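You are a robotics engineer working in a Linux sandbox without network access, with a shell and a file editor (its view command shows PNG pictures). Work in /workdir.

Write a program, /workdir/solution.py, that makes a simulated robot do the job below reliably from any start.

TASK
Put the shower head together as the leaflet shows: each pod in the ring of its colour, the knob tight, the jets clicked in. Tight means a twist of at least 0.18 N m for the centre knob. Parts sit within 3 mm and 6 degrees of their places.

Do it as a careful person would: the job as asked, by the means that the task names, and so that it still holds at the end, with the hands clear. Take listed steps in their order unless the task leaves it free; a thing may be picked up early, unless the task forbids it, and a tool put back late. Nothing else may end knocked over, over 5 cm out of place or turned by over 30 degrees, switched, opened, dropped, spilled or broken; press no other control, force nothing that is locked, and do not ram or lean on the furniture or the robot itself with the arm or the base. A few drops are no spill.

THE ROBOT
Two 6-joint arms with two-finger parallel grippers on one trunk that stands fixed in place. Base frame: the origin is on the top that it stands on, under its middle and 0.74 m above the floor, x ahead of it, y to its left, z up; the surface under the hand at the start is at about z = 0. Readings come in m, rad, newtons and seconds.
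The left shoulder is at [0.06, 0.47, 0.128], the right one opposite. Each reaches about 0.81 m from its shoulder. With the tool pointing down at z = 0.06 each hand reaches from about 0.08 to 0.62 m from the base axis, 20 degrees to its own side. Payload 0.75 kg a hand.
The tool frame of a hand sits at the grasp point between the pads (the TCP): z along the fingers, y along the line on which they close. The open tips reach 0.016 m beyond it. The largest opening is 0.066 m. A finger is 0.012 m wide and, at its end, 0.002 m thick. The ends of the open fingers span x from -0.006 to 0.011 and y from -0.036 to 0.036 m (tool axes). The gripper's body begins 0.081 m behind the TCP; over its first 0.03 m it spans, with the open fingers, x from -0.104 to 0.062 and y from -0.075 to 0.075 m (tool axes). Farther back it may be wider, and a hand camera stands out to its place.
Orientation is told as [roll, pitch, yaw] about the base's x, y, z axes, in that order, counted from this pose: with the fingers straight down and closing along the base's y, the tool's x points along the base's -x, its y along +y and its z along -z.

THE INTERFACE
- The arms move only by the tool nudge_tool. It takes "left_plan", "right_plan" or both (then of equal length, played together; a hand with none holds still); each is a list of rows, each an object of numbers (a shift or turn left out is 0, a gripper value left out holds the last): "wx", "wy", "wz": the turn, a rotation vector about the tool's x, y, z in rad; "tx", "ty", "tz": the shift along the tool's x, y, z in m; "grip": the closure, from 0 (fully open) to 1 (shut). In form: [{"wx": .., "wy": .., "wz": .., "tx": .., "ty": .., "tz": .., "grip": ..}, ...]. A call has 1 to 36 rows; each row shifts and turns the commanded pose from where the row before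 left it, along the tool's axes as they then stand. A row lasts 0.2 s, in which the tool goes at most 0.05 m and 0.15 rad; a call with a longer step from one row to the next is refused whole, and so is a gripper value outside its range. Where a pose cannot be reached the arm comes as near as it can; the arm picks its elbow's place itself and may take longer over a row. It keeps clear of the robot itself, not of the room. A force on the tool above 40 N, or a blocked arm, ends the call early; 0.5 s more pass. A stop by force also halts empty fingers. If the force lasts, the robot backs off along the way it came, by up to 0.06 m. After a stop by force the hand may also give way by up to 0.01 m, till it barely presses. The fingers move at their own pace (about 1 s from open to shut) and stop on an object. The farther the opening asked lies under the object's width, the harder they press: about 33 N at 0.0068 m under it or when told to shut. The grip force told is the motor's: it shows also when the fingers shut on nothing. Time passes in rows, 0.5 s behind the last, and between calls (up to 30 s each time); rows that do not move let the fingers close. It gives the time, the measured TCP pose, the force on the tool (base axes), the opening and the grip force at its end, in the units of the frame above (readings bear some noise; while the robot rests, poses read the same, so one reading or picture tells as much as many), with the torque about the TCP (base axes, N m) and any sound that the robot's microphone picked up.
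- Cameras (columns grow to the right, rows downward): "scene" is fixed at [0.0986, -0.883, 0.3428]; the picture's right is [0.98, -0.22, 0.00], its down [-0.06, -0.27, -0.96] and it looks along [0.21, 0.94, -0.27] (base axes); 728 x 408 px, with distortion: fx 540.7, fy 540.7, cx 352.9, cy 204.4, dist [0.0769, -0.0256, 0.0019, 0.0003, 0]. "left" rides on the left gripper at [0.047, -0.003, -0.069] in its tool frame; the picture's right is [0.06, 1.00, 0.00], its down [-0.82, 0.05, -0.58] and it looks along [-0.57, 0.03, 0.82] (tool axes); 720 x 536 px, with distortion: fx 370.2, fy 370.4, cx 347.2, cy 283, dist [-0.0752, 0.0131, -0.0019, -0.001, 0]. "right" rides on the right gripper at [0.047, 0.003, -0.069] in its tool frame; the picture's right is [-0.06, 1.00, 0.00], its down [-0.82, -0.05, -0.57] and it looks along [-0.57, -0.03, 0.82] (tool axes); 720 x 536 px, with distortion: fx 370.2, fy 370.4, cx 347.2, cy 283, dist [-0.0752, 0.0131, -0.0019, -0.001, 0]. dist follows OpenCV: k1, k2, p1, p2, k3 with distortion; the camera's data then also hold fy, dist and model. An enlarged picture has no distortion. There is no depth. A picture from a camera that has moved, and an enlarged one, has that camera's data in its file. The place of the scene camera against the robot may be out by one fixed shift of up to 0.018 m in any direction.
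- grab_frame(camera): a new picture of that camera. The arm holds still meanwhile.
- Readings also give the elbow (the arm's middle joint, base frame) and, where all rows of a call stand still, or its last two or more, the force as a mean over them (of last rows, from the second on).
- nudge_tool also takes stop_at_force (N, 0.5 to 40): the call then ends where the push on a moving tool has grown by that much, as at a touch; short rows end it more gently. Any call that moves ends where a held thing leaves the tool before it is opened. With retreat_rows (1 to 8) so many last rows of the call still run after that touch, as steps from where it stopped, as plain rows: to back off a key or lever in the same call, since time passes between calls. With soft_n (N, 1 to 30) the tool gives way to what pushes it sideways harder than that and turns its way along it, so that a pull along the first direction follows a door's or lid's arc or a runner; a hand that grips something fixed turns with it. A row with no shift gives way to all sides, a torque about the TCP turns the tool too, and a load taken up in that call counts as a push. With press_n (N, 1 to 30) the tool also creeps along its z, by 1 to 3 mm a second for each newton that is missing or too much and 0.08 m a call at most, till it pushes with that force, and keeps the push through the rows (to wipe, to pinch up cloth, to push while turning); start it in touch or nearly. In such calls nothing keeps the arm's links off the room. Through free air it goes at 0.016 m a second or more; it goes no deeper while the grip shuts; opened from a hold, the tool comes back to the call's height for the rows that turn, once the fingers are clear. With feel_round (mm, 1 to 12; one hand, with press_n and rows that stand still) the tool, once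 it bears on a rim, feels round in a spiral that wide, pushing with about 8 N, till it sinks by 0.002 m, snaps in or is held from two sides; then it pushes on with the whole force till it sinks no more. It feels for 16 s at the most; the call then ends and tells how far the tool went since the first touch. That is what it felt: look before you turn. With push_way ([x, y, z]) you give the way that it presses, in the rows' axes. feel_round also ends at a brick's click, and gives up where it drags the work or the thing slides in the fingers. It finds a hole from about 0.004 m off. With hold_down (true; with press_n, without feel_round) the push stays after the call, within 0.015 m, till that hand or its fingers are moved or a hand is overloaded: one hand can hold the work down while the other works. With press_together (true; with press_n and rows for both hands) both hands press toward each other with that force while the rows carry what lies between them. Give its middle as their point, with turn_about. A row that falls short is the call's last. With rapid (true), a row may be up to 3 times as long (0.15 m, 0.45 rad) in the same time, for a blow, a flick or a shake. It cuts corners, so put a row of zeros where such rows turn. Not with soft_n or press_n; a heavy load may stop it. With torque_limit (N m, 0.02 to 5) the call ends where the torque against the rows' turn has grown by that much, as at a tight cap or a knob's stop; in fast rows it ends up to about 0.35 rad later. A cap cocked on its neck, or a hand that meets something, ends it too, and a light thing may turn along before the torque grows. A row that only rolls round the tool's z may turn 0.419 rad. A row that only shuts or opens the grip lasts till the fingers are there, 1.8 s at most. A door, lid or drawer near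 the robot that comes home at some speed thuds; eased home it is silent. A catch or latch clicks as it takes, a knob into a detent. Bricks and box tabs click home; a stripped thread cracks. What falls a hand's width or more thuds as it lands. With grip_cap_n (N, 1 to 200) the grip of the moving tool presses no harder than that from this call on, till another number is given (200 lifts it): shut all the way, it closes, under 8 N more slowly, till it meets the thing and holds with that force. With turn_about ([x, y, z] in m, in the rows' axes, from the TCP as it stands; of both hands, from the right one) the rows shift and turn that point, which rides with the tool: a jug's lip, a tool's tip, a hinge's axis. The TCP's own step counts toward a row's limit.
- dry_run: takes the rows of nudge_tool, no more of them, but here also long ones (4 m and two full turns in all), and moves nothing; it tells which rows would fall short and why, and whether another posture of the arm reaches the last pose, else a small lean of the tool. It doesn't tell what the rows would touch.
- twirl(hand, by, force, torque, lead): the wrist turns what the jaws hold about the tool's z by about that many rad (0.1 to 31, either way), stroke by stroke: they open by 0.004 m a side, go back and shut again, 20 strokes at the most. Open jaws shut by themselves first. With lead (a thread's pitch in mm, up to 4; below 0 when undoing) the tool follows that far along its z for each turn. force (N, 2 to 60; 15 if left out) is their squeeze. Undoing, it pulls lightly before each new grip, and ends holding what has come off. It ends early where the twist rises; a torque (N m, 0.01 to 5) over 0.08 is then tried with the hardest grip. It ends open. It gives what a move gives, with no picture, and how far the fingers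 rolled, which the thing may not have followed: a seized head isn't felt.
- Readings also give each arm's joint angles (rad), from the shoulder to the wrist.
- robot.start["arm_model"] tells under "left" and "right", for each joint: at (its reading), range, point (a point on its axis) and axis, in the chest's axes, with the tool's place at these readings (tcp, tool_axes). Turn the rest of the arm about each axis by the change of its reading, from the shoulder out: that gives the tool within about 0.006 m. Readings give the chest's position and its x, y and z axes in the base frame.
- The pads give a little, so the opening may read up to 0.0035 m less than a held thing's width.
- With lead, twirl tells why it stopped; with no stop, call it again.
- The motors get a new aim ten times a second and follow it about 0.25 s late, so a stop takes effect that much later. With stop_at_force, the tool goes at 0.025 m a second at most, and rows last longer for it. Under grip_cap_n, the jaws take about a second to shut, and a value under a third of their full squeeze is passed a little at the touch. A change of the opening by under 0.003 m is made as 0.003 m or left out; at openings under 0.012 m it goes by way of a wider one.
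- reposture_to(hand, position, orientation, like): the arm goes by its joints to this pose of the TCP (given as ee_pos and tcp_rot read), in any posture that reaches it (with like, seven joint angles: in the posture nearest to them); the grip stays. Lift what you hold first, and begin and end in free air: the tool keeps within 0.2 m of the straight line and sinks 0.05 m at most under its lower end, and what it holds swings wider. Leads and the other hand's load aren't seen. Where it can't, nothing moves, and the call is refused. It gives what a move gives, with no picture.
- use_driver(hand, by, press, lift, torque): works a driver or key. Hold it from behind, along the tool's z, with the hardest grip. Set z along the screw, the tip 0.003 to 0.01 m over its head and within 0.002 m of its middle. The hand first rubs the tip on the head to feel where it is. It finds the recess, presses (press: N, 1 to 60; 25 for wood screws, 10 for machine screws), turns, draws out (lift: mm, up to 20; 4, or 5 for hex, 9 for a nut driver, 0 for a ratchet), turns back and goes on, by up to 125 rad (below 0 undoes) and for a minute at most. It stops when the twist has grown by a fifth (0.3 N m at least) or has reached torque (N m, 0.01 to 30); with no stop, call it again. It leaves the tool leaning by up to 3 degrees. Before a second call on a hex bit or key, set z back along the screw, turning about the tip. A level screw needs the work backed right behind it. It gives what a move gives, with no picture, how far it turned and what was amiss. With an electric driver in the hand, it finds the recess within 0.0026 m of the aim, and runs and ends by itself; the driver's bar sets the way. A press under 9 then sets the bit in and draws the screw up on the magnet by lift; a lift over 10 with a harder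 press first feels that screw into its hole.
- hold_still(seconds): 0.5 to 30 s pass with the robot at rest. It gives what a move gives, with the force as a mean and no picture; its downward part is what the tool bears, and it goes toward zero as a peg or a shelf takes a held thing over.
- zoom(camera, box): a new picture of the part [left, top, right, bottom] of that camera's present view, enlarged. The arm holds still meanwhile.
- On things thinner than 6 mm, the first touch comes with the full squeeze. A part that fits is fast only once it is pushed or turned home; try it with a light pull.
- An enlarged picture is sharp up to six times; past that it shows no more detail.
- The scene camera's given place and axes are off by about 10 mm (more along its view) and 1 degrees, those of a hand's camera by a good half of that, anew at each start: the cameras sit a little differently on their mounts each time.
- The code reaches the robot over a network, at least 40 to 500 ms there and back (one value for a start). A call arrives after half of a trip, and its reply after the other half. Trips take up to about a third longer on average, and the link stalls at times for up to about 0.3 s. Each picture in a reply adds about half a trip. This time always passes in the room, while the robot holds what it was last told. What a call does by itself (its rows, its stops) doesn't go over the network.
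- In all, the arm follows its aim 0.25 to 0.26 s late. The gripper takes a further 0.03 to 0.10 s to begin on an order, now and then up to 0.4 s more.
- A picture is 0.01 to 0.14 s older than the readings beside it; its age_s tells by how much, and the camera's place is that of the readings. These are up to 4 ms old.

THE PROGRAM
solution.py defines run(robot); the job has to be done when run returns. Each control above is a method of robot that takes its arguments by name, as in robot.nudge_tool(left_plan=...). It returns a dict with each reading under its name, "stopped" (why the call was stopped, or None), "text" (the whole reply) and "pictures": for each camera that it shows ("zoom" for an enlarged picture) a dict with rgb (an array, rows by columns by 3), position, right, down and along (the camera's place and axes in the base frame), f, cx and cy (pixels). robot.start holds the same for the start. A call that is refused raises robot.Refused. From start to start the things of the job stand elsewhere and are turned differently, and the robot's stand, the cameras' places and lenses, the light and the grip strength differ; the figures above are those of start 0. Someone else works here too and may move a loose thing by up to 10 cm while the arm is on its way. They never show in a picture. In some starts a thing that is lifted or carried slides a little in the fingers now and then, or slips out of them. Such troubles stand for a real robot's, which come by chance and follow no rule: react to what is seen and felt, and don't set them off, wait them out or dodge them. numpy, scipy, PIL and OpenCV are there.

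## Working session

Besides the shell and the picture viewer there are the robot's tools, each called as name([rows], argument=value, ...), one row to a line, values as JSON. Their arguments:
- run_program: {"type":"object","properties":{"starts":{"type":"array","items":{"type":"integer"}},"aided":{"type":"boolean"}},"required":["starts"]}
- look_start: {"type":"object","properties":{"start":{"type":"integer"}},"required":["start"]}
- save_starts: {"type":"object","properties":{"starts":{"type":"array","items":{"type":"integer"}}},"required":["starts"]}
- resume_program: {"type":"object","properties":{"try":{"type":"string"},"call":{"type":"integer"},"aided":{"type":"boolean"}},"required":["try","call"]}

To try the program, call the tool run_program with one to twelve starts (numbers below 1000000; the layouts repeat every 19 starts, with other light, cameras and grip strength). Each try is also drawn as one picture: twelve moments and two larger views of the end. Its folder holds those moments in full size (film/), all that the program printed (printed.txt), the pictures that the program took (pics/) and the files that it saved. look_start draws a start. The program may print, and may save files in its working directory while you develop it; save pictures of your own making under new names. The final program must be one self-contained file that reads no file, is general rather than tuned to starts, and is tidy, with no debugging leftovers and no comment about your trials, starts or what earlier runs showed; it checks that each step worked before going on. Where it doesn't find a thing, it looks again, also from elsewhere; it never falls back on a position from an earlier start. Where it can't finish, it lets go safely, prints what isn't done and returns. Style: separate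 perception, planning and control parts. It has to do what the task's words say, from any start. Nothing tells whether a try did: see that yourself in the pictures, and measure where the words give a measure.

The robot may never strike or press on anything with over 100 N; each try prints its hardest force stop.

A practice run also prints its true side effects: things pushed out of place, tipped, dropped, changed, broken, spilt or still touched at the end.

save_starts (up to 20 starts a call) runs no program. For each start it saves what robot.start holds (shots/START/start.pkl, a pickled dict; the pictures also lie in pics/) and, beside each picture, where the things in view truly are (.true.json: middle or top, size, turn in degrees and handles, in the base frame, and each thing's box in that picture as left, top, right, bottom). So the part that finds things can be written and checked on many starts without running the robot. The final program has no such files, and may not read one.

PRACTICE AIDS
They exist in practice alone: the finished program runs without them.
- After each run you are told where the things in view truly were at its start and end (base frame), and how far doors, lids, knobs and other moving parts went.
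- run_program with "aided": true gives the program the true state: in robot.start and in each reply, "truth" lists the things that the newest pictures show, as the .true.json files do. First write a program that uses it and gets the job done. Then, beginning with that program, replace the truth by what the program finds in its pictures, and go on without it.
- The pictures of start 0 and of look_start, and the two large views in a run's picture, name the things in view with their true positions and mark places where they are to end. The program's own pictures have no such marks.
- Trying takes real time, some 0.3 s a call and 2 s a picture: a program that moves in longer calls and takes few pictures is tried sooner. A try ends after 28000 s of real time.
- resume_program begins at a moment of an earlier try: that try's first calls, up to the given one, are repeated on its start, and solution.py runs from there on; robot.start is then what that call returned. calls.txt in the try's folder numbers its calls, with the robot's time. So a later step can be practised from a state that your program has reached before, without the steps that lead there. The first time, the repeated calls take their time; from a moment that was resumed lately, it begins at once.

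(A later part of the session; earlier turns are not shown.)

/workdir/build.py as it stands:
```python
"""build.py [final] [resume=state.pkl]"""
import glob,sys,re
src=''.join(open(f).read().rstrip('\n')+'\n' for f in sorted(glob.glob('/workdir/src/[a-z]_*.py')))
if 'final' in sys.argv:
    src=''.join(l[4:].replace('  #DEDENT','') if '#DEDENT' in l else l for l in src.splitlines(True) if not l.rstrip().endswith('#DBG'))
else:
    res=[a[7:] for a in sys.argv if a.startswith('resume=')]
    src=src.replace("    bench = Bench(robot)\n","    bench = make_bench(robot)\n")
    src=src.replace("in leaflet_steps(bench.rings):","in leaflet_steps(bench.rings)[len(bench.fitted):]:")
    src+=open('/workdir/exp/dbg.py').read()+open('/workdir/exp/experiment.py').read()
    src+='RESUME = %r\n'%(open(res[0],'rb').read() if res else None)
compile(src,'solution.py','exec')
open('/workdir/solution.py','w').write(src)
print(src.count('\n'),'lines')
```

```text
truly, at the end (base frame, m): flow limiter middle [0.386, -0.071, 0.026], turned 180.0 degrees; channel plate middle [0.415, -0.071, 0.042], turned -91.0 degrees; massage rotor middle [0.415, -0.072, 0.044], turned 68.0 degrees; spray plate middle [0.415, -0.071, 0.058], turned -91.0 degrees; jet nozzle middle [0.392, -0.047, 0.059], turned -41.0 degrees; jet nozzle middle [0.391, -0.095, 0.059], turned -62.0 degrees; jet nozzle middle [0.439, -0.096, 0.059], turned -62.0 degrees; jet nozzle middle [0.44, -0.048, 0.059], turned -122.0 degrees; centre knob middle [0.415, -0.071, 0.073], turned 121.0 degrees; small yellow t-shirt middle [0.295, 0.417, 0.03], its own corners (two of the hem, then the upper outer ends) [[0.241, 0.401, 0.001], [0.254, 0.463, 0.001], [0.277, 0.512, 0.001], [0.34, 0.399, 0.001]], the middle of its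 top edge [0.283, 0.468, 0.033], 21% lying open; hand towel middle [0.116, -0.659, 0.433], its own corners [[-0.005, -0.662, 0.305], [0.234, -0.669, 0.307], [0.232, -0.646, 0.315], [-0.002, -0.651, 0.316]], 6% lying open; shower head body middle [0.354, -0.07, 0.044], turned -91.0 degrees; shower head parts board middle [0.36, -0.07, 0.015], turned -90.0 degrees; shower head leaflet middle [0.618, -0.127, 0.133], turned -87.0 degrees
0 [-0.28  0.92  0.24] [1.4, 3.2, 21.0] slant 0
[941 p252]   >> ['heard: snap']
[941 p252]    press 14 [ 0.14  0.89 -0.76] [2.0, 2.7, 19.5] slant 0
[947 p254]    bowl [0.94 0.87] [ 0.01 -0.03  0.05] [-0.04  0.16] [0.94 0.88] heading -1.07
[947 p254] seat check jet score 0.81 col 0.89 [395.06 -96.75  58.98] tilt 1.1 | truth off [ 4.06 -1.75 -0.02] tilt 0 
[947 p254]    off seat [ 0.25  0.24 -0.08] 1.48
[947 p254] ===== jet t=3750 clock=2480.7
[951 p256] inspect right jet score 0.92 col 0.84 [ 240.27 -223.05   19.9 ] tilt 0.0 | truth off [ 3.27 -1.05 -0.1 ] tilt 0 bear -0.5
[951 p256] errand right SEAT merit -0.5 open 27 psi 0 slant 0 t=3765
[953 p257]   hover 0.58 0.89 [0.4 0.  0. ] [ 0.03  0.37 -0.18]
[955 p257]     line_up [ 0.48  1.34 -0.75] yaw 0.01 elbow 1.98
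[956 p257]     line_up [-0.2  -0.41  0.25] yaw 0.12 elbow 1.99
[958 p257]   closed in [0.32 0.37 0.77] [-0.2, -0.1, 0.9]
[959 p257]   gap 11.6 13.0 32.7 [0.72 0.37 0.67]
[962 p258]   in hand 0.88 [ 3.47  0.   16.17] -> [ 3.16 -0.01 15.93] axis [ -0.04   0.   -57.3 ] -> [ -0.35  -0.21 -57.29]
[964 p258]     line_up [1.17 0.31 1.17] yaw -0.11 elbow 0.81
[965 p258]     line_up [ 0.76 -0.35 -0.14] yaw 0.00 elbow 0.82
[966 p258]     line_up [-1.06  0.56 -0.95] yaw 0.11 elbow 0.82
[967 p258]     line_up [0.3  0.86 0.66] yaw 0.12 elbow 0.81
[968 p259]   in hand 0.86 [ 3.16 -0.01 15.93] -> [ 3.23  0.01 15.81] axis [ -0.35  -0.21 -57.29] -> [ -0.42  -0.32 -57.29]
[969 p259]    sunk [-0.09  0.36  1.56] [0.1, 0.7, 1.7]
[970 p259]    pushed [-0.31  0.03  1.26] [-1.1, -0.5, 9.0]
[977 p261]    bowl [0.94 0.83] [-0.09 -0.01 -0.07] [-0.08  0.19] [0.94 0.85] heading -1.07
[977 p261] seat check jet score 0.79 col 0.91 [442.77 -97.73  60.18] tilt 0.2 | truth off [ 4.77 -1.73  0.18] tilt 0 
[977 p261]    off seat [-0.18  0.1   1.47] 0.35
[977 p261] ===== fasten t=3876 clock=2576.3
[980 p261]     line_up [0.64 1.14 0.96] yaw -0.12 elbow 0.77
[981 p261]     line_up [-0.19  1.03  0.96] yaw 0.22 elbow 0.77
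[983 p261]    press 6 [-0.07  0.94  0.86] [1.4, 1.7, 13.4] slant 0
[984 p261]    press 10 [-0.29  0.72  0.76] [1.7, 1.9, 17.2] slant 0
[985 p261]   >> ['heard: snap']
[985 p261]    press 14 [-0.21  0.71 -0.54] [2.4, 0.8, 18.8] slant 0
[991 p263]    bowl [0.94 0.87] [-0.11 -0.09  0.01] [-0.11  0.08] [0.94 0.88] heading -1.11
[991 p263] seat check jet score 0.70 col 0.79 [442.79 -97.89  59.01] tilt 0.1 | truth off [ 3.79 -1.89  0.01] tilt 0 
[991 p263]    off seat [-0.01  0.07  0.28] 0.45
The shower head is put together.

start 54: the program ran to its end; ended at 2438 s after 794 calls; force stops 1, the hardest at 46 N; side effects: none; picture: runs/021_start54/film.png
truly, at the start (base frame, m): clay bead pod middle [0.209, 0.231, 0.008], turned 61.0 degrees; mineral bead pod middle [0.236, -0.172, 0.02], turned -100.0 degrees; carbon bead pod middle [0.23, 0.147, 0.02], turned 20.0 degrees; flow limiter middle [0.323, 0.148, 0.02], turned -84.0 degrees; channel plate middle [0.397, 0.271, 0.018], turned -107.0 degrees; massage rotor middle [0.449, 0.105, 0.018], turned -46.0 degrees; spray plate middle [0.37, -0.198, 0.019], turned 86.0 degrees; jet nozzle middle [0.278, 0.009, 0.02], turned 32.0 degrees; jet nozzle middle [0.185, -0.167, 0.008], turned 64.0 degrees; jet nozzle middle [0.275, -0.3, 0.022], turned -90.0 degrees; jet nozzle middle [0.428, -0.334, 0.02], turned 59.0 degrees; centre knob middle [0.466, -0.309, 0.021], turned 86.0 degrees; shower head body middle [0.354, -0.07, 0.044], turned -90.0 degrees; shower head parts board middle [0.36, -0.07, 0.015], turned -90.0 degrees; shower head leaflet middle [0.625, -0.099, 0.133], turned -90.0 degrees; small yellow t-shirt middle [0.295, 0.417, 0.03], its own corners (two of the hem, then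 the upper outer ends) [[0.241, 0.401, 0.001], [0.254, 0.463, 0.001], [0.277, 0.512, 0.001], [0.34, 0.399, 0.001]], the middle of its top edge [0.283, 0.468, 0.033], 21% lying open
truly, at the end (base frame, m): flow limiter middle [0.388, -0.07, 0.026], turned -160.0 degrees; channel plate middle [0.417, -0.07, 0.042], turned -90.0 degrees; massage rotor middle [0.417, -0.071, 0.044], turned -46.0 degrees; spray plate middle [0.417, -0.07, 0.058], turned -91.0 degrees; jet nozzle middle [0.441, -0.046, 0.059], turned 26.0 degrees; jet nozzle middle [0.393, -0.094, 0.059], turned 56.0 degrees; jet nozzle middle [0.441, -0.094, 0.059], turned -15.0 degrees; jet nozzle middle [0.393, -0.046, 0.059], turned 37.0 degrees; centre knob middle [0.417, -0.07, 0.073], turned -12.0 degrees; small yellow t-shirt middle [0.295, 0.417, 0.03], its own corners (two of the hem, then the upper outer ends) [[0.241, 0.401, 0.001], [0.254, 0.463, 0.001], [0.277, 0.512, 0.001], [0.34, 0.399, 0.001]], the middle of its top edge [0.283, 0.468, 0.033], 21% lying open; hand towel middle [0.116, -0.659, 0.433], its own corners [[-0.005, -0.662, 0.305], [0.234, -0.669, 0.307], [0.232, -0.646, 0.315], [-0.002, -0.651, 0.316]], 6% lying open; shower head body middle [0.355, -0.07, 0.044], turned -90.0 degrees; shower head parts board middle [0.36, -0.07, 0.015], turned -90.0 degrees
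187]    press 10 [-0.02  0.26  1.03] [1.7, 1.8, 13.8] slant 1
[744 p187]    press 14 [-0.12  0.16  0.92] [-0.1, 0.9, 17.5] slant 1
[745 p187]   >> ['heard: snap']
[745 p187]    press 18 [-0.05  0.08 -0.05] [0.0, 1.2, 20.3] slant 1
[751 p189]    bowl [0.93 0.91] [-0.64 -0.28  0.06] [0.07 0.  ] [0.94 0.94] heading -0.92
[751 p189] seat check jet score 0.81 col 0.90 [393.   -92.46  63.03] tilt 1.8 | truth off [1.   1.54 4.03] tilt 0 
[751 p189]    off seat [0.29 0.18 0.12] 1.28
[751 p189] ===== jet t=3575 clock=2298.1
[755 p191] inspect right jet score 0.89 col 0.95 [ 276.06 -298.44   24.64] tilt 0.6 | truth off [1.06 1.56 2.64] tilt 0 bear -2.8
[755 p191] errand right SEAT merit -0.9 open 27 psi 0 slant 1 t=3590
[757 p192]   hover 0.61 0.91 [-0.2  0.2  0. ] [ 0.06 -0.02  0.21]
[759 p192]     line_up [ 0.47  1.2  -0.34] yaw -0.35 elbow 2.08
[760 p192]     line_up [ 1.61  0.13 -1.01] yaw -0.38 elbow 2.09
[761 p192]     line_up [ 0.56 -0.23  2.01] yaw -0.17 elbow 2.08
[763 p192]   closed in [0.89 0.42 0.32] [0.4, 1.2, 2.0]
[764 p192]   gap 11.5 13.0 33.2 [0.7  0.52 0.12]
[767 p193]   in hand 0.88 [ 3.9   0.   15.61] -> [ 3.84  0.32 15.55] axis [  0.09  -0.   -57.3 ] -> [  0.06  -0.31 -57.29]
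[769 p193]     line_up [-0.2  -0.2   0.51] yaw -0.27 elbow 0.81
[770 p194]   in hand 0.86 [ 3.84  0.32 15.55] -> [ 3.9   0.32 15.46] axis [  0.06  -0.31 -57.29] -> [ -0.04  -0.33 -57.29]
[771 p194]    sunk [0.93 0.66 4.02] [-0.5, 0.1, 5.7]
[772 p194]    sunk [0.91 0.62 3.41] [-2.9, -1.5, 17.2]
[773 p194]    pushed [-0.12  0.34  1.22] [-0.3, -1.2, 10.9]
[780 p196]    bowl [0.88 0.89] [ 0.34  0.3  -0.15] [0.45 0.37] [0.91 0.92] heading -0.51
[780 p196] seat check jet score 0.76 col 0.90 [441.45 -92.75  64.66] tilt 0.4 | truth off [0.45 1.25 4.66] tilt 0 
[780 p196]    off seat [0.01 0.1  1.39] 0.27
[780 p196] ===== fasten t=3692 clock=2387.6
[783 p196]     line_up [1.11 1.05 1.63] yaw 0.08 elbow 0.75
[784 p196]     line_up [ 1.04 -0.03 -0.79] yaw -0.06 elbow 0.77
[786 p196]    press 6 [ 0.25 -0.94  1.1 ] [-0.1, -1.6, 10.0] slant 1
[787 p196]    press 10 [ 0.25 -1.04  1.  ] [2.0, 0.5, 14.3] slant 1
[788 p196]   >> ['heard: snap']
[788 p196]    press 14 [ 0.64 -0.9   0.02] [0.0, -0.9, 19.5] slant 1
[794 p198]    bowl [0.94 0.9 ] [ 0.08 -0.13 -0.  ] [-0.22 -0.14] [0.94 0.93] heading -0.70
[794 p198] seat check jet score 0.72 col 0.85 [441.43 -93.02  63.5 ] tilt 0.7 | truth off [0.43 0.98 4.5 ] tilt 0 
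[794 p198]    off seat [0.02 0.07 0.24] 0.26
The shower head is put together.

start 48: the program ran to its end; ended at 2623 s after 948 calls; force stops 0; side effects: none; picture: runs/021_start48/film.png
truly, at the start (base frame, m): clay bead pod middle [0.177, 0.214, 0.008], turned -104.0 degrees; mineral bead pod middle [0.234, 0.059, 0.02], turned 106.0 degrees; carbon bead pod middle [0.231, 0.222, 0.02], turned 149.0 degrees; flow limiter middle [0.347, 0.137, 0.02], turned -102.0 degrees; channel plate middle [0.476, 0.222, 0.02], turned 116.0 degrees; massage rotor middle [0.385, 0.048, 0.018], turned -99.0 degrees; spray plate middle [0.366, -0.21, 0.019], turned -69.0 degrees; jet nozzle middle [0.33, 0.026, 0.02], turned 105.0 degrees; jet nozzle middle [0.266, -0.147, 0.02], turned -103.0 degrees; jet nozzle middle [0.195, -0.198, 0.008], turned 148.0 degrees; jet nozzle middle [0.449, -0.443, 0.006], turned -1.0 degrees; centre knob middle [0.44, -0.335, 0.021], turned 57.0 degrees; shower head body middle [0.354, -0.07, 0.044], turned -90.0 degrees; shower head parts board middle [0.36, -0.07, 0.015], turned -90.0 degrees; shower head leaflet middle [0.62, -0.07, 0.133], turned -90.0 degrees; small yellow t-shirt middle [0.295, 0.417, 0.03], its own corners (two of the hem, then the upper outer ends) [[0.241, 0.401, 0.001], [0.254, 0.463, 0.001], [0.277, 0.512, 0.001], [0.34, 0.399, 0.001]], the middle of its top edge [0.283, 0.468, 0.033], 21% lying open
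truly, at the end (base frame, m): flow limiter middle [0.387, -0.07, 0.026], turned 156.0 degrees; channel plate middle [0.416, -0.07, 0.042], turned -90.0 degrees; massage rotor middle [0.415, -0.07, 0.044], turned -113.0 degrees; spray plate middle [0.416, -0.07, 0.058], turned -90.0 degrees; jet nozzle middle [0.44, -0.046, 0.059], turned 106.0 degrees; jet nozzle middle [0.392, -0.094, 0.059], turned 48.0 degrees; jet nozzle middle [0.392, -0.045, 0.059], turned 179.0 degrees; jet nozzle middle [0.44, -0.094, 0.059], turned 65.0 degrees; centre knob middle [0.416, -0.07, 0.073], turned 47.0 degrees; small yellow t-shirt middle [0.295, 0.417, 0.03], its own corners (two of the hem, then the upper outer ends) [[0.241, 0.401, 0.001], [0.254, 0.463, 0.001], [0.277, 0.512, 0.001], [0.34, 0.399, 0.001]], the middle of its top edge [0.283, 0.468, 0.033], 21% lying open; hand towel middle [0.116, -0.659, 0.433], its own corners [[-0.005, -0.662, 0.305], [0.234, -0.669, 0.307], [0.232, -0.646, 0.315], [-0.002, -0.651, 0.316]], 6% lying open; shower head body middle [0.354, -0.07, 0.044], turned -90.0 degrees; shower head parts board middle [0.36, -0.07, 0.015], turned -90.0 degrees
.49] yaw -0.52 elbow 1.57
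[892 p216]   closed in [ 0.08 -0.03  0.89] [-0.3, -0.1, 1.5]
[893 p216]   gap 11.6 13.0 33.0 [ 0.57 -0.78  0.29]
[896 p217]   in hand 0.90 [ 1.26  0.   15.33] -> [ 1.2  -0.14 15.34] axis [ 43.96  -0.   -36.74] -> [ 43.7   -0.27 -37.05]
[898 p217]     line_up [ 1.38 -0.99 -1.52] yaw 0.10 elbow 1.69
[900 p217]     line_up [ 0.04  0.79 -0.15] yaw -0.03 elbow 1.69
[901 p218]   in hand 0.87 [ 1.2  -0.14 15.34] -> [ 1.21 -0.14 15.33] axis [ 43.7   -0.27 -37.05] -> [ 43.71  -0.28 -37.04]
[902 p218]    sunk [0.06 0.99 0.83] [0.0, -2.2, 4.4]
[903 p218]    pushed [-0.04  0.99  0.83] [-0.5, -0.3, 4.6]
[910 p220] inspect right jet score 0.91 col 0.97 [ 379.98 -313.38   18.52] tilt 0.5 | truth off [ 1.98 -0.38 -1.48] tilt 0 bear 0.6
[910 p220] errand right SEAT merit -0.4 open 27 psi 0 slant 0 t=3918
[912 p221]   hover 0.61 0.88 [-0.4 -0.2  0. ] [ 0.29 -0.04  0.13]
[914 p221]     line_up [ 1.77  0.47 -0.5 ] yaw 0.04 elbow 1.79
[916 p221]     line_up [-0.69 -0.19  0.01] yaw 0.04 elbow 1.80
[918 p221]   closed in [-0.44  0.16  0.53] [0.7, 1.5, 1.9]
[919 p221]   gap 11.6 13.0 33.0 [-1.32 -0.44 -0.67]
[922 p222]   in hand 0.84 [ 2.09  0.   14.83] -> [ 1.75 -0.12 14.22] axis [ -0.04  -0.   -57.3 ] -> [ -0.36  -0.52 -57.29]
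[924 p222]     line_up [ 0.35 -0.66 -1.96] yaw -0.02 elbow 0.82
[925 p223]   in hand 0.85 [ 1.75 -0.12 14.22] -> [ 1.77 -0.13 14.2 ] axis [ -0.36  -0.52 -57.29] -> [ -0.44  -0.36 -57.29]
[926 p223]    sunk [0.79 0.12 1.64] [0.7, 0.8, 3.5]
[927 p223]    pushed [ 0.34 -0.28  1.35] [-0.6, 0.4, 14.7]
[934 p225]    bowl [0.94 0.86] [ 0.26 -0.1   0.01] [0.06 0.14] [0.94 0.88] heading -0.68
[934 p225] seat check jet score 0.79 col 0.79 [442.47 -94.51  59.63] tilt 0.2 | truth off [ 3.47 -0.51 -0.37] tilt 0 
[934 p225]    off seat [-0.12 -0.24  1.46] 0.16
[934 p225] ===== fasten t=3998 clock=2576.8
[937 p225]     line_up [0.89 0.7  1.14] yaw -0.22 elbow 0.76
[938 p225]     line_up [ 0.17  0.17 -0.56] yaw 0.17 elbow 0.76
[940 p225]    press 6 [-0.11  0.38  1.44] [-0.1, 0.4, 9.6] slant 0
[941 p225]    press 10 [-0.11  0.38  1.24] [0.0, -0.3, 15.6] slant 0
[942 p225]   >> ['heard: snap']
[942 p225]    press 14 [-0.44  0.16  0.34] [-0.6, -0.9, 22.7] slant 0
[948 p227]    bowl [0.94 0.89] [ 0.1  -0.05  0.12] [-0.03  0.05] [0.95 0.92] heading -0.67
[948 p227] seat check jet score 0.71 col 0.70 [442.67 -94.31  58.54] tilt 0.5 | truth off [ 2.67 -0.31 -0.46] tilt 0 
[948 p227]    off seat [-0.03  0.06  0.25] 0.30
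The shower head is put together.

start 44: the program ran to its end; ended at 1193 s after 473 calls; force stops 1, the hardest at 42 N; side effects: none; picture: runs/021_start44/film.png
truly, at the start (base frame, m): clay bead pod middle [0.174, 0.204, 0.008], turned 120.0 degrees; mineral bead pod middle [0.2, 0.224, 0.008], turned 167.0 degrees; flow limiter middle [0.277, 0.102, 0.02], turned -138.0 degrees; channel plate middle [0.358, 0.19, 0.02], turned -11.0 degrees; massage rotor middle [0.474, 0.055, 0.018], turned -166.0 degrees; spray plate middle [0.428, -0.197, 0.019], turned -80.0 degrees; jet nozzle middle [0.47, -0.287, 0.02], turned -106.0 degrees; jet nozzle middle [0.266, -0.377, 0.02], turned -60.0 degrees; jet nozzle middle [0.243, -0.232, 0.02], turned -158.0 degrees; jet nozzle middle [0.422, -0.381, 0.02], turned -88.0 degrees; centre knob middle [0.47, -0.367, 0.021], turned 70.0 degrees; shower head body middle [0.354, -0.07, 0.044], turned -90.0 degrees; shower head parts board middle [0.36, -0.07, 0.015], turned -90.0 degrees; shower head leaflet middle [0.634, -0.027, 0.133], turned -91.0 degrees; small yellow t-shirt middle [0.295, 0.417, 0.03], its own corners (two of the hem, then the upper outer ends) [[0.241, 0.401, 0.001], [0.254, 0.463, 0.001], [0.277, 0.512, 0.001], [0.34, 0.399, 0.001]], the middle of its top edge [0.283, 0.468, 0.033], 21% lying open
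truly, at the end (base frame, m): clay bead pod middle [0.174, 0.204, 0.008], turned 120.0 degrees; carbon bead pod middle [0.228, 0.075, 0.02], turned 21.0 degrees; flow limiter middle [0.386, -0.069, 0.026], turned -34.0 degrees; channel plate middle [0.358, 0.19, 0.02], turned -11.0 degrees; massage rotor middle [0.474, 0.055, 0.018], turned -166.0 degrees; spray plate middle [0.428, -0.197, 0.019], turned -80.0 degrees; jet nozzle middle [0.266, -0.377, 0.02], turned -60.0 degrees; jet nozzle middle [0.243, -0.232, 0.02], turned -158.0 degrees; jet nozzle middle [0.422, -0.381, 0.02], turned -88.0 degrees; centre knob middle [0.47, -0.367, 0.021], turned 70.0 degrees; small yellow t-shirt middle [0.295, 0.417, 0.03], its own corners (two of the hem, then the upper outer ends) [[0.241, 0.401, 0.001], [0.254, 0.463, 0.001], [0.277, 0.512, 0.001], [0.34, 0.399, 0.001]], the middle of its top edge [0.283, 0.468, 0.033], 21% lying open; hand towel middle [0.116, -0.659, 0.433], its own corners [[-0.005, -0.662, 0.305], [0.234, -0.669, 0.307], [0.232, -0.646, 0.315], [-0.002, -0.651, 0.316]], 6% lying open; shower head body middle [0.354, -0.069, 0.044], turned -90.0 degrees; shower head parts board middle [0.36, -0.07, 0.015], turned -90.0 degrees
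p114] inspect right white pod score 0.42 col 0.31 [413.76 -98.82  19.26] tilt 175.5 | truth off [ 14.76 -15.82 -10.74] tilt 76 bear -2.5
[356 p132] stock spray plate 0.60*(425,-197)
[356 p132] stock brown pod 0.59*(173,204)
[356 p132] stock channel plate 0.65*(357,189)
[356 p132] stock rotor 0.43*(472,54)
[356 p132] stock jet 0.71*(421,-381) 0.68*(468,-287) 0.63*(265,-377) 0.55*(242,-232)
[356 p132] stock white pod 0.29(550,173) 0.12(538,-218)
[356 p132] stock black pod 0.58*(226,74) 0.28(473,-366)
[356 p132] stock centre knob 0.57*(468,-367)
[363 p135] inspect left white pod score 0.17 col 0.34 [555.64 181.93  16.81] tilt 91.1 | truth off [156.64 264.93 -13.19] tilt 76 bear 6.0
[370 p138] inspect right white pod score 0.36 col 0.77 [ 546.43 -228.04    7.03] tilt 93.1 | truth off [ 147.43 -145.04  -22.97] tilt 76 bear -5.7
[376 p141] search bowl [(np.float32(0.6), array([397.23, -83.65,  30.75]))]
[382 p144] inspect right white pod score 0.38 col 0.36 [415.57 -98.88  20.13] tilt 152.6 | truth off [ 16.57 -15.88  -9.87] tilt 76 bear -4.6
[420 p162] stock spray plate 0.59*(426,-197)
[420 p162] stock brown pod 0.62*(173,204)
[420 p162] stock channel plate 0.57*(357,189)
[420 p162] stock rotor 0.41*(472,54)
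[420 p162] stock jet 0.72*(420,-381) 0.70*(265,-377) 0.67*(468,-287) 0.59*(242,-232)
[420 p162] stock white pod 0.35(537,-225)
[420 p162] stock black pod 0.62*(226,74)
[420 p162] stock centre knob 0.56*(468,-367)
[426 p165] inspect right white pod score 0.35 col 0.77 [ 546.33 -227.96    7.44] tilt 95.3 | truth off [ 147.33 -144.96  -22.56] tilt 76 bear -5.4
[464 p183] stock spray plate 0.55*(427,-197)
[464 p183] stock brown pod 0.59*(173,204)
[464 p183] stock channel plate 0.54*(357,189)
[464 p183] stock rotor 0.47*(472,54)
[464 p183] stock jet 0.67*(469,-287) 0.66*(421,-381) 0.63*(265,-377) 0.58*(241,-232)
[464 p183] stock white pod 0.28(546,-229) 0.17(551,175)
[464 p183] stock black pod 0.56*(226,74) 0.10(477,-371)
[464 p183] stock centre knob 0.59*(467,-367)
[468 p185] inspect right white pod score 0.29 col 0.80 [ 537.63 -224.73   10.52] tilt 121.8 | truth off [ 138.63 -141.73  -19.48] tilt 76 bear -3.7
[473 p187] inspect left white pod score 0.31 col 0.86 [548.35 173.02   4.69] tilt 55.8 | truth off [149.35 256.02 -25.31] tilt 76 bear -8.0
[473 p187] SETBACK it is nowhere to be seen
Given up, since it is nowhere to be seen.  Not fitted: 1 x white pod, 1 x black pod, 1 x brown pod, 1 x channel plate, 1 x rotor, 1 x spray plate, 1 x centre knob, 4 x jet.
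```

```bash
cd /workdir && mv exp/experiment.py exp/inject_drops.py && touch exp/experiment.py && python build.py; for s in 40 44 46 48 51 53 54; do echo "== $s"; grep "SETBACK\|INJECTED\|search bowl" runs/021_start$s/printed.txt | sed 's/ (the readings.*//; s/  */ /g' | grep -v "(injected)" | cut -c1-150 | head -16; done
```

```text
2346 lines
== 40
[114 p47] INJECTED DROP at [381.6 -77.29 72.06] share 0.98
[170 p71] search bowl [(np.float32(0.58), array([379.76, -56.38, 24.04]))]
[182 p75] SETBACK stopped in row 8 (right hand): the force on the tool passed its limit at 45 N
[198 p79] SETBACK stopped in row 8 (right hand): the force on the tool passed its limit at 46 N
[212 p83] SETBACK stopped in row 30 (right hand): the force on the tool passed its limit at 43 N
[228 p87] SETBACK the fingers met something
[244 p91] SETBACK the fingers met something
[259 p95] SETBACK stopped in row 8 (right hand): the force on the tool passed its limit at 46 N
[277 p99] SETBACK stopped in row 7 (right hand): the force on the tool passed its limit at 43 N
[293 p103] SETBACK stopped in row 7 (right hand): the force on the tool passed its limit at 44 N
[310 p107] SETBACK the fingers met something
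[326 p111] SETBACK stopped in row 7 (right hand): the force on the tool passed its limit at 46 N
[342 p115] SETBACK stopped in row 8 (right hand): the force on the tool passed its limit at 45 N
[358 p119] SETBACK stopped in row 8 (right hand): the force on the tool passed its limit at 45 N
[375 p123] SETBACK stopped in row 8 (right hand): the force on the tool passed its limit at 44 N
== 44
[201 p70] INJECTED DROP at [432.33 -81.37 106.66] share 0.75
[269 p99] search bowl [(np.float32(0.47), array([397.01, -84.18, 30.79]))]
[279 p103] SETBACK stopped in row 30 (right hand): the force on the tool passed its limit at 42 N
[294 p107] SETBACK the fingers met something
[309 p111] SETBACK the fingers met something
[376 p141] search bowl [(np.float32(0.6), array([397.23, -83.65, 30.75]))]
[473 p187] SETBACK it is nowhere to be seen
== 46
[197 p68] INJECTED DROP at [415.24 -43.65 66.72] share 1.00
[434 p123] SETBACK it is not seen in its seat
[442 p127] SETBACK it is not seen in its seat
[629 p160] INJECTED DROP at [ 355. -339.11 57.48] share 0.32
[707 p178] INJECTED DROP at [ 363.13 -100.12 74.99] share 0.84
[806 p211] SETBACK the fingers met something
[825 p215] SETBACK the fingers met something
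[844 p219] SETBACK stopped in row 12 (right hand): the force on the tool passed its limit at 42 N
== 48
[366 p104] INJECTED DROP at [401.26 7.1 82.75] share 0.44
[555 p134] INJECTED DROP at [ 314.12 -113.18 77.85] share 0.42
[601 p144] INJECTED DROP at [ 336.93 -158.74 43.59] share 0.71
[674 p159] SETBACK stopped in row 8 (right hand): the held thing left the tool; the commanded pose is now the measured one
== 51
[95 p44] SETBACK bearings the pictures for the calibration do not agree
[234 p100] SETBACK the fingers missed it
[348 p135] INJECTED DROP at [428.68 -84.91 66.96] share 1.00
[368 p138] INJECTED DROP at [ 387.14 -138.71 76.46] share 0.47
[422 p161] search bowl [(np.float32(0.57), array([ 403.94, -138.25, 25.14]))]
[439 p164] INJECTED DROP at [ 334.82 -194.9 52.99] share 0.89
[511 p179] INJECTED DROP at [414.74 -99.53 112.47] share 0.67
[571 p205] search bowl [(np.float32(0.53), array([403.86, -94.26, 26.91]))]
[584 p209] SETBACK the fingers met something
[601 p213] SETBACK the fingers met something
[618 p217] SETBACK the fingers met something
[635 p221] SETBACK the fingers met something
[651 p225] SETBACK the fingers met something
[667 p229] SETBACK the fingers met something
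== 53
[197 p69] INJECTED DROP at [166.44 22.77 69.23] share 0.76
[264 p93] SETBACK stopped in row 31 (right hand): the held thing left the tool; the commanded pose is now the measured one
[373 p119] SETBACK stopped in row 6 (left hand): the held thing left the tool; the commanded pose is now the measured one
[438 p144] SETBACK stopped in row 7 (left hand): the held thing left the tool; the commanded pose is now the measured one
[503 p169] INJECTED DROP at [179.94 30.1 34.31] share 0.83
[526 p173] INJECTED DROP at [155.2 -45.3 36.61] share 0.62
[548 p177] INJECTED DROP at [151.91 -57.12 33.53] share 0.23
== 54
[199 p68] INJECTED DROP at [411.6 -43.94 86. ] share 0.75
[255 p92] search bowl [(np.float32(0.48), array([440.36, -46.75, 35.63]))]
[430 p132] INJECTED DROP at [156.8 15.37 33.27] share 1.00
[639 p165] SETBACK it is not fast
```

```bash
cd /workdir; ls; wc -l src/*.py; cat build.py
```

```text
build.py
exp
mkexp.py
pics
runs
shots
solution.py
src
src_018
src_019
src_bak_016
start0
v
   156 src/a_geometry.py
   152 src/b_shapes.py
   375 src/c_sight.py
    63 src/d_calib.py
   270 src/e_search.py
   144 src/f_scene.py
   314 src/g_plan.py
   228 src/h_arm.py
   586 src/i_job.py
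  2288 total
"""build.py [final] [resume=state.pkl]"""
import glob,sys,re
src=''.join(open(f).read().rstrip('\n')+'\n' for f in sorted(glob.glob('/workdir/src/[a-z]_*.py')))
if 'final' in sys.argv:
    src=''.join(l[4:].replace('  #DEDENT','') if '#DEDENT' in l else l for l in src.splitlines(True) if not l.rstrip().endswith('#DBG'))
else:
    res=[a[7:] for a in sys.argv if a.startswith('resume=')]
    src=src.replace("    bench = Bench(robot)\n","    bench = make_bench(robot)\n")
    src=src.replace("in leaflet_steps(bench.rings):","in leaflet_steps(bench.rings)[len(bench.fitted):]:")
    src+=open('/workdir/exp/dbg.py').read()+open('/workdir/exp/experiment.py').read()
    src+='RESUME = %r\n'%(open(res[0],'rb').read() if res else None)
compile(src,'solution.py','exec')
open('/workdir/solution.py','w').write(src)
print(src.count('\n'),'lines')
```

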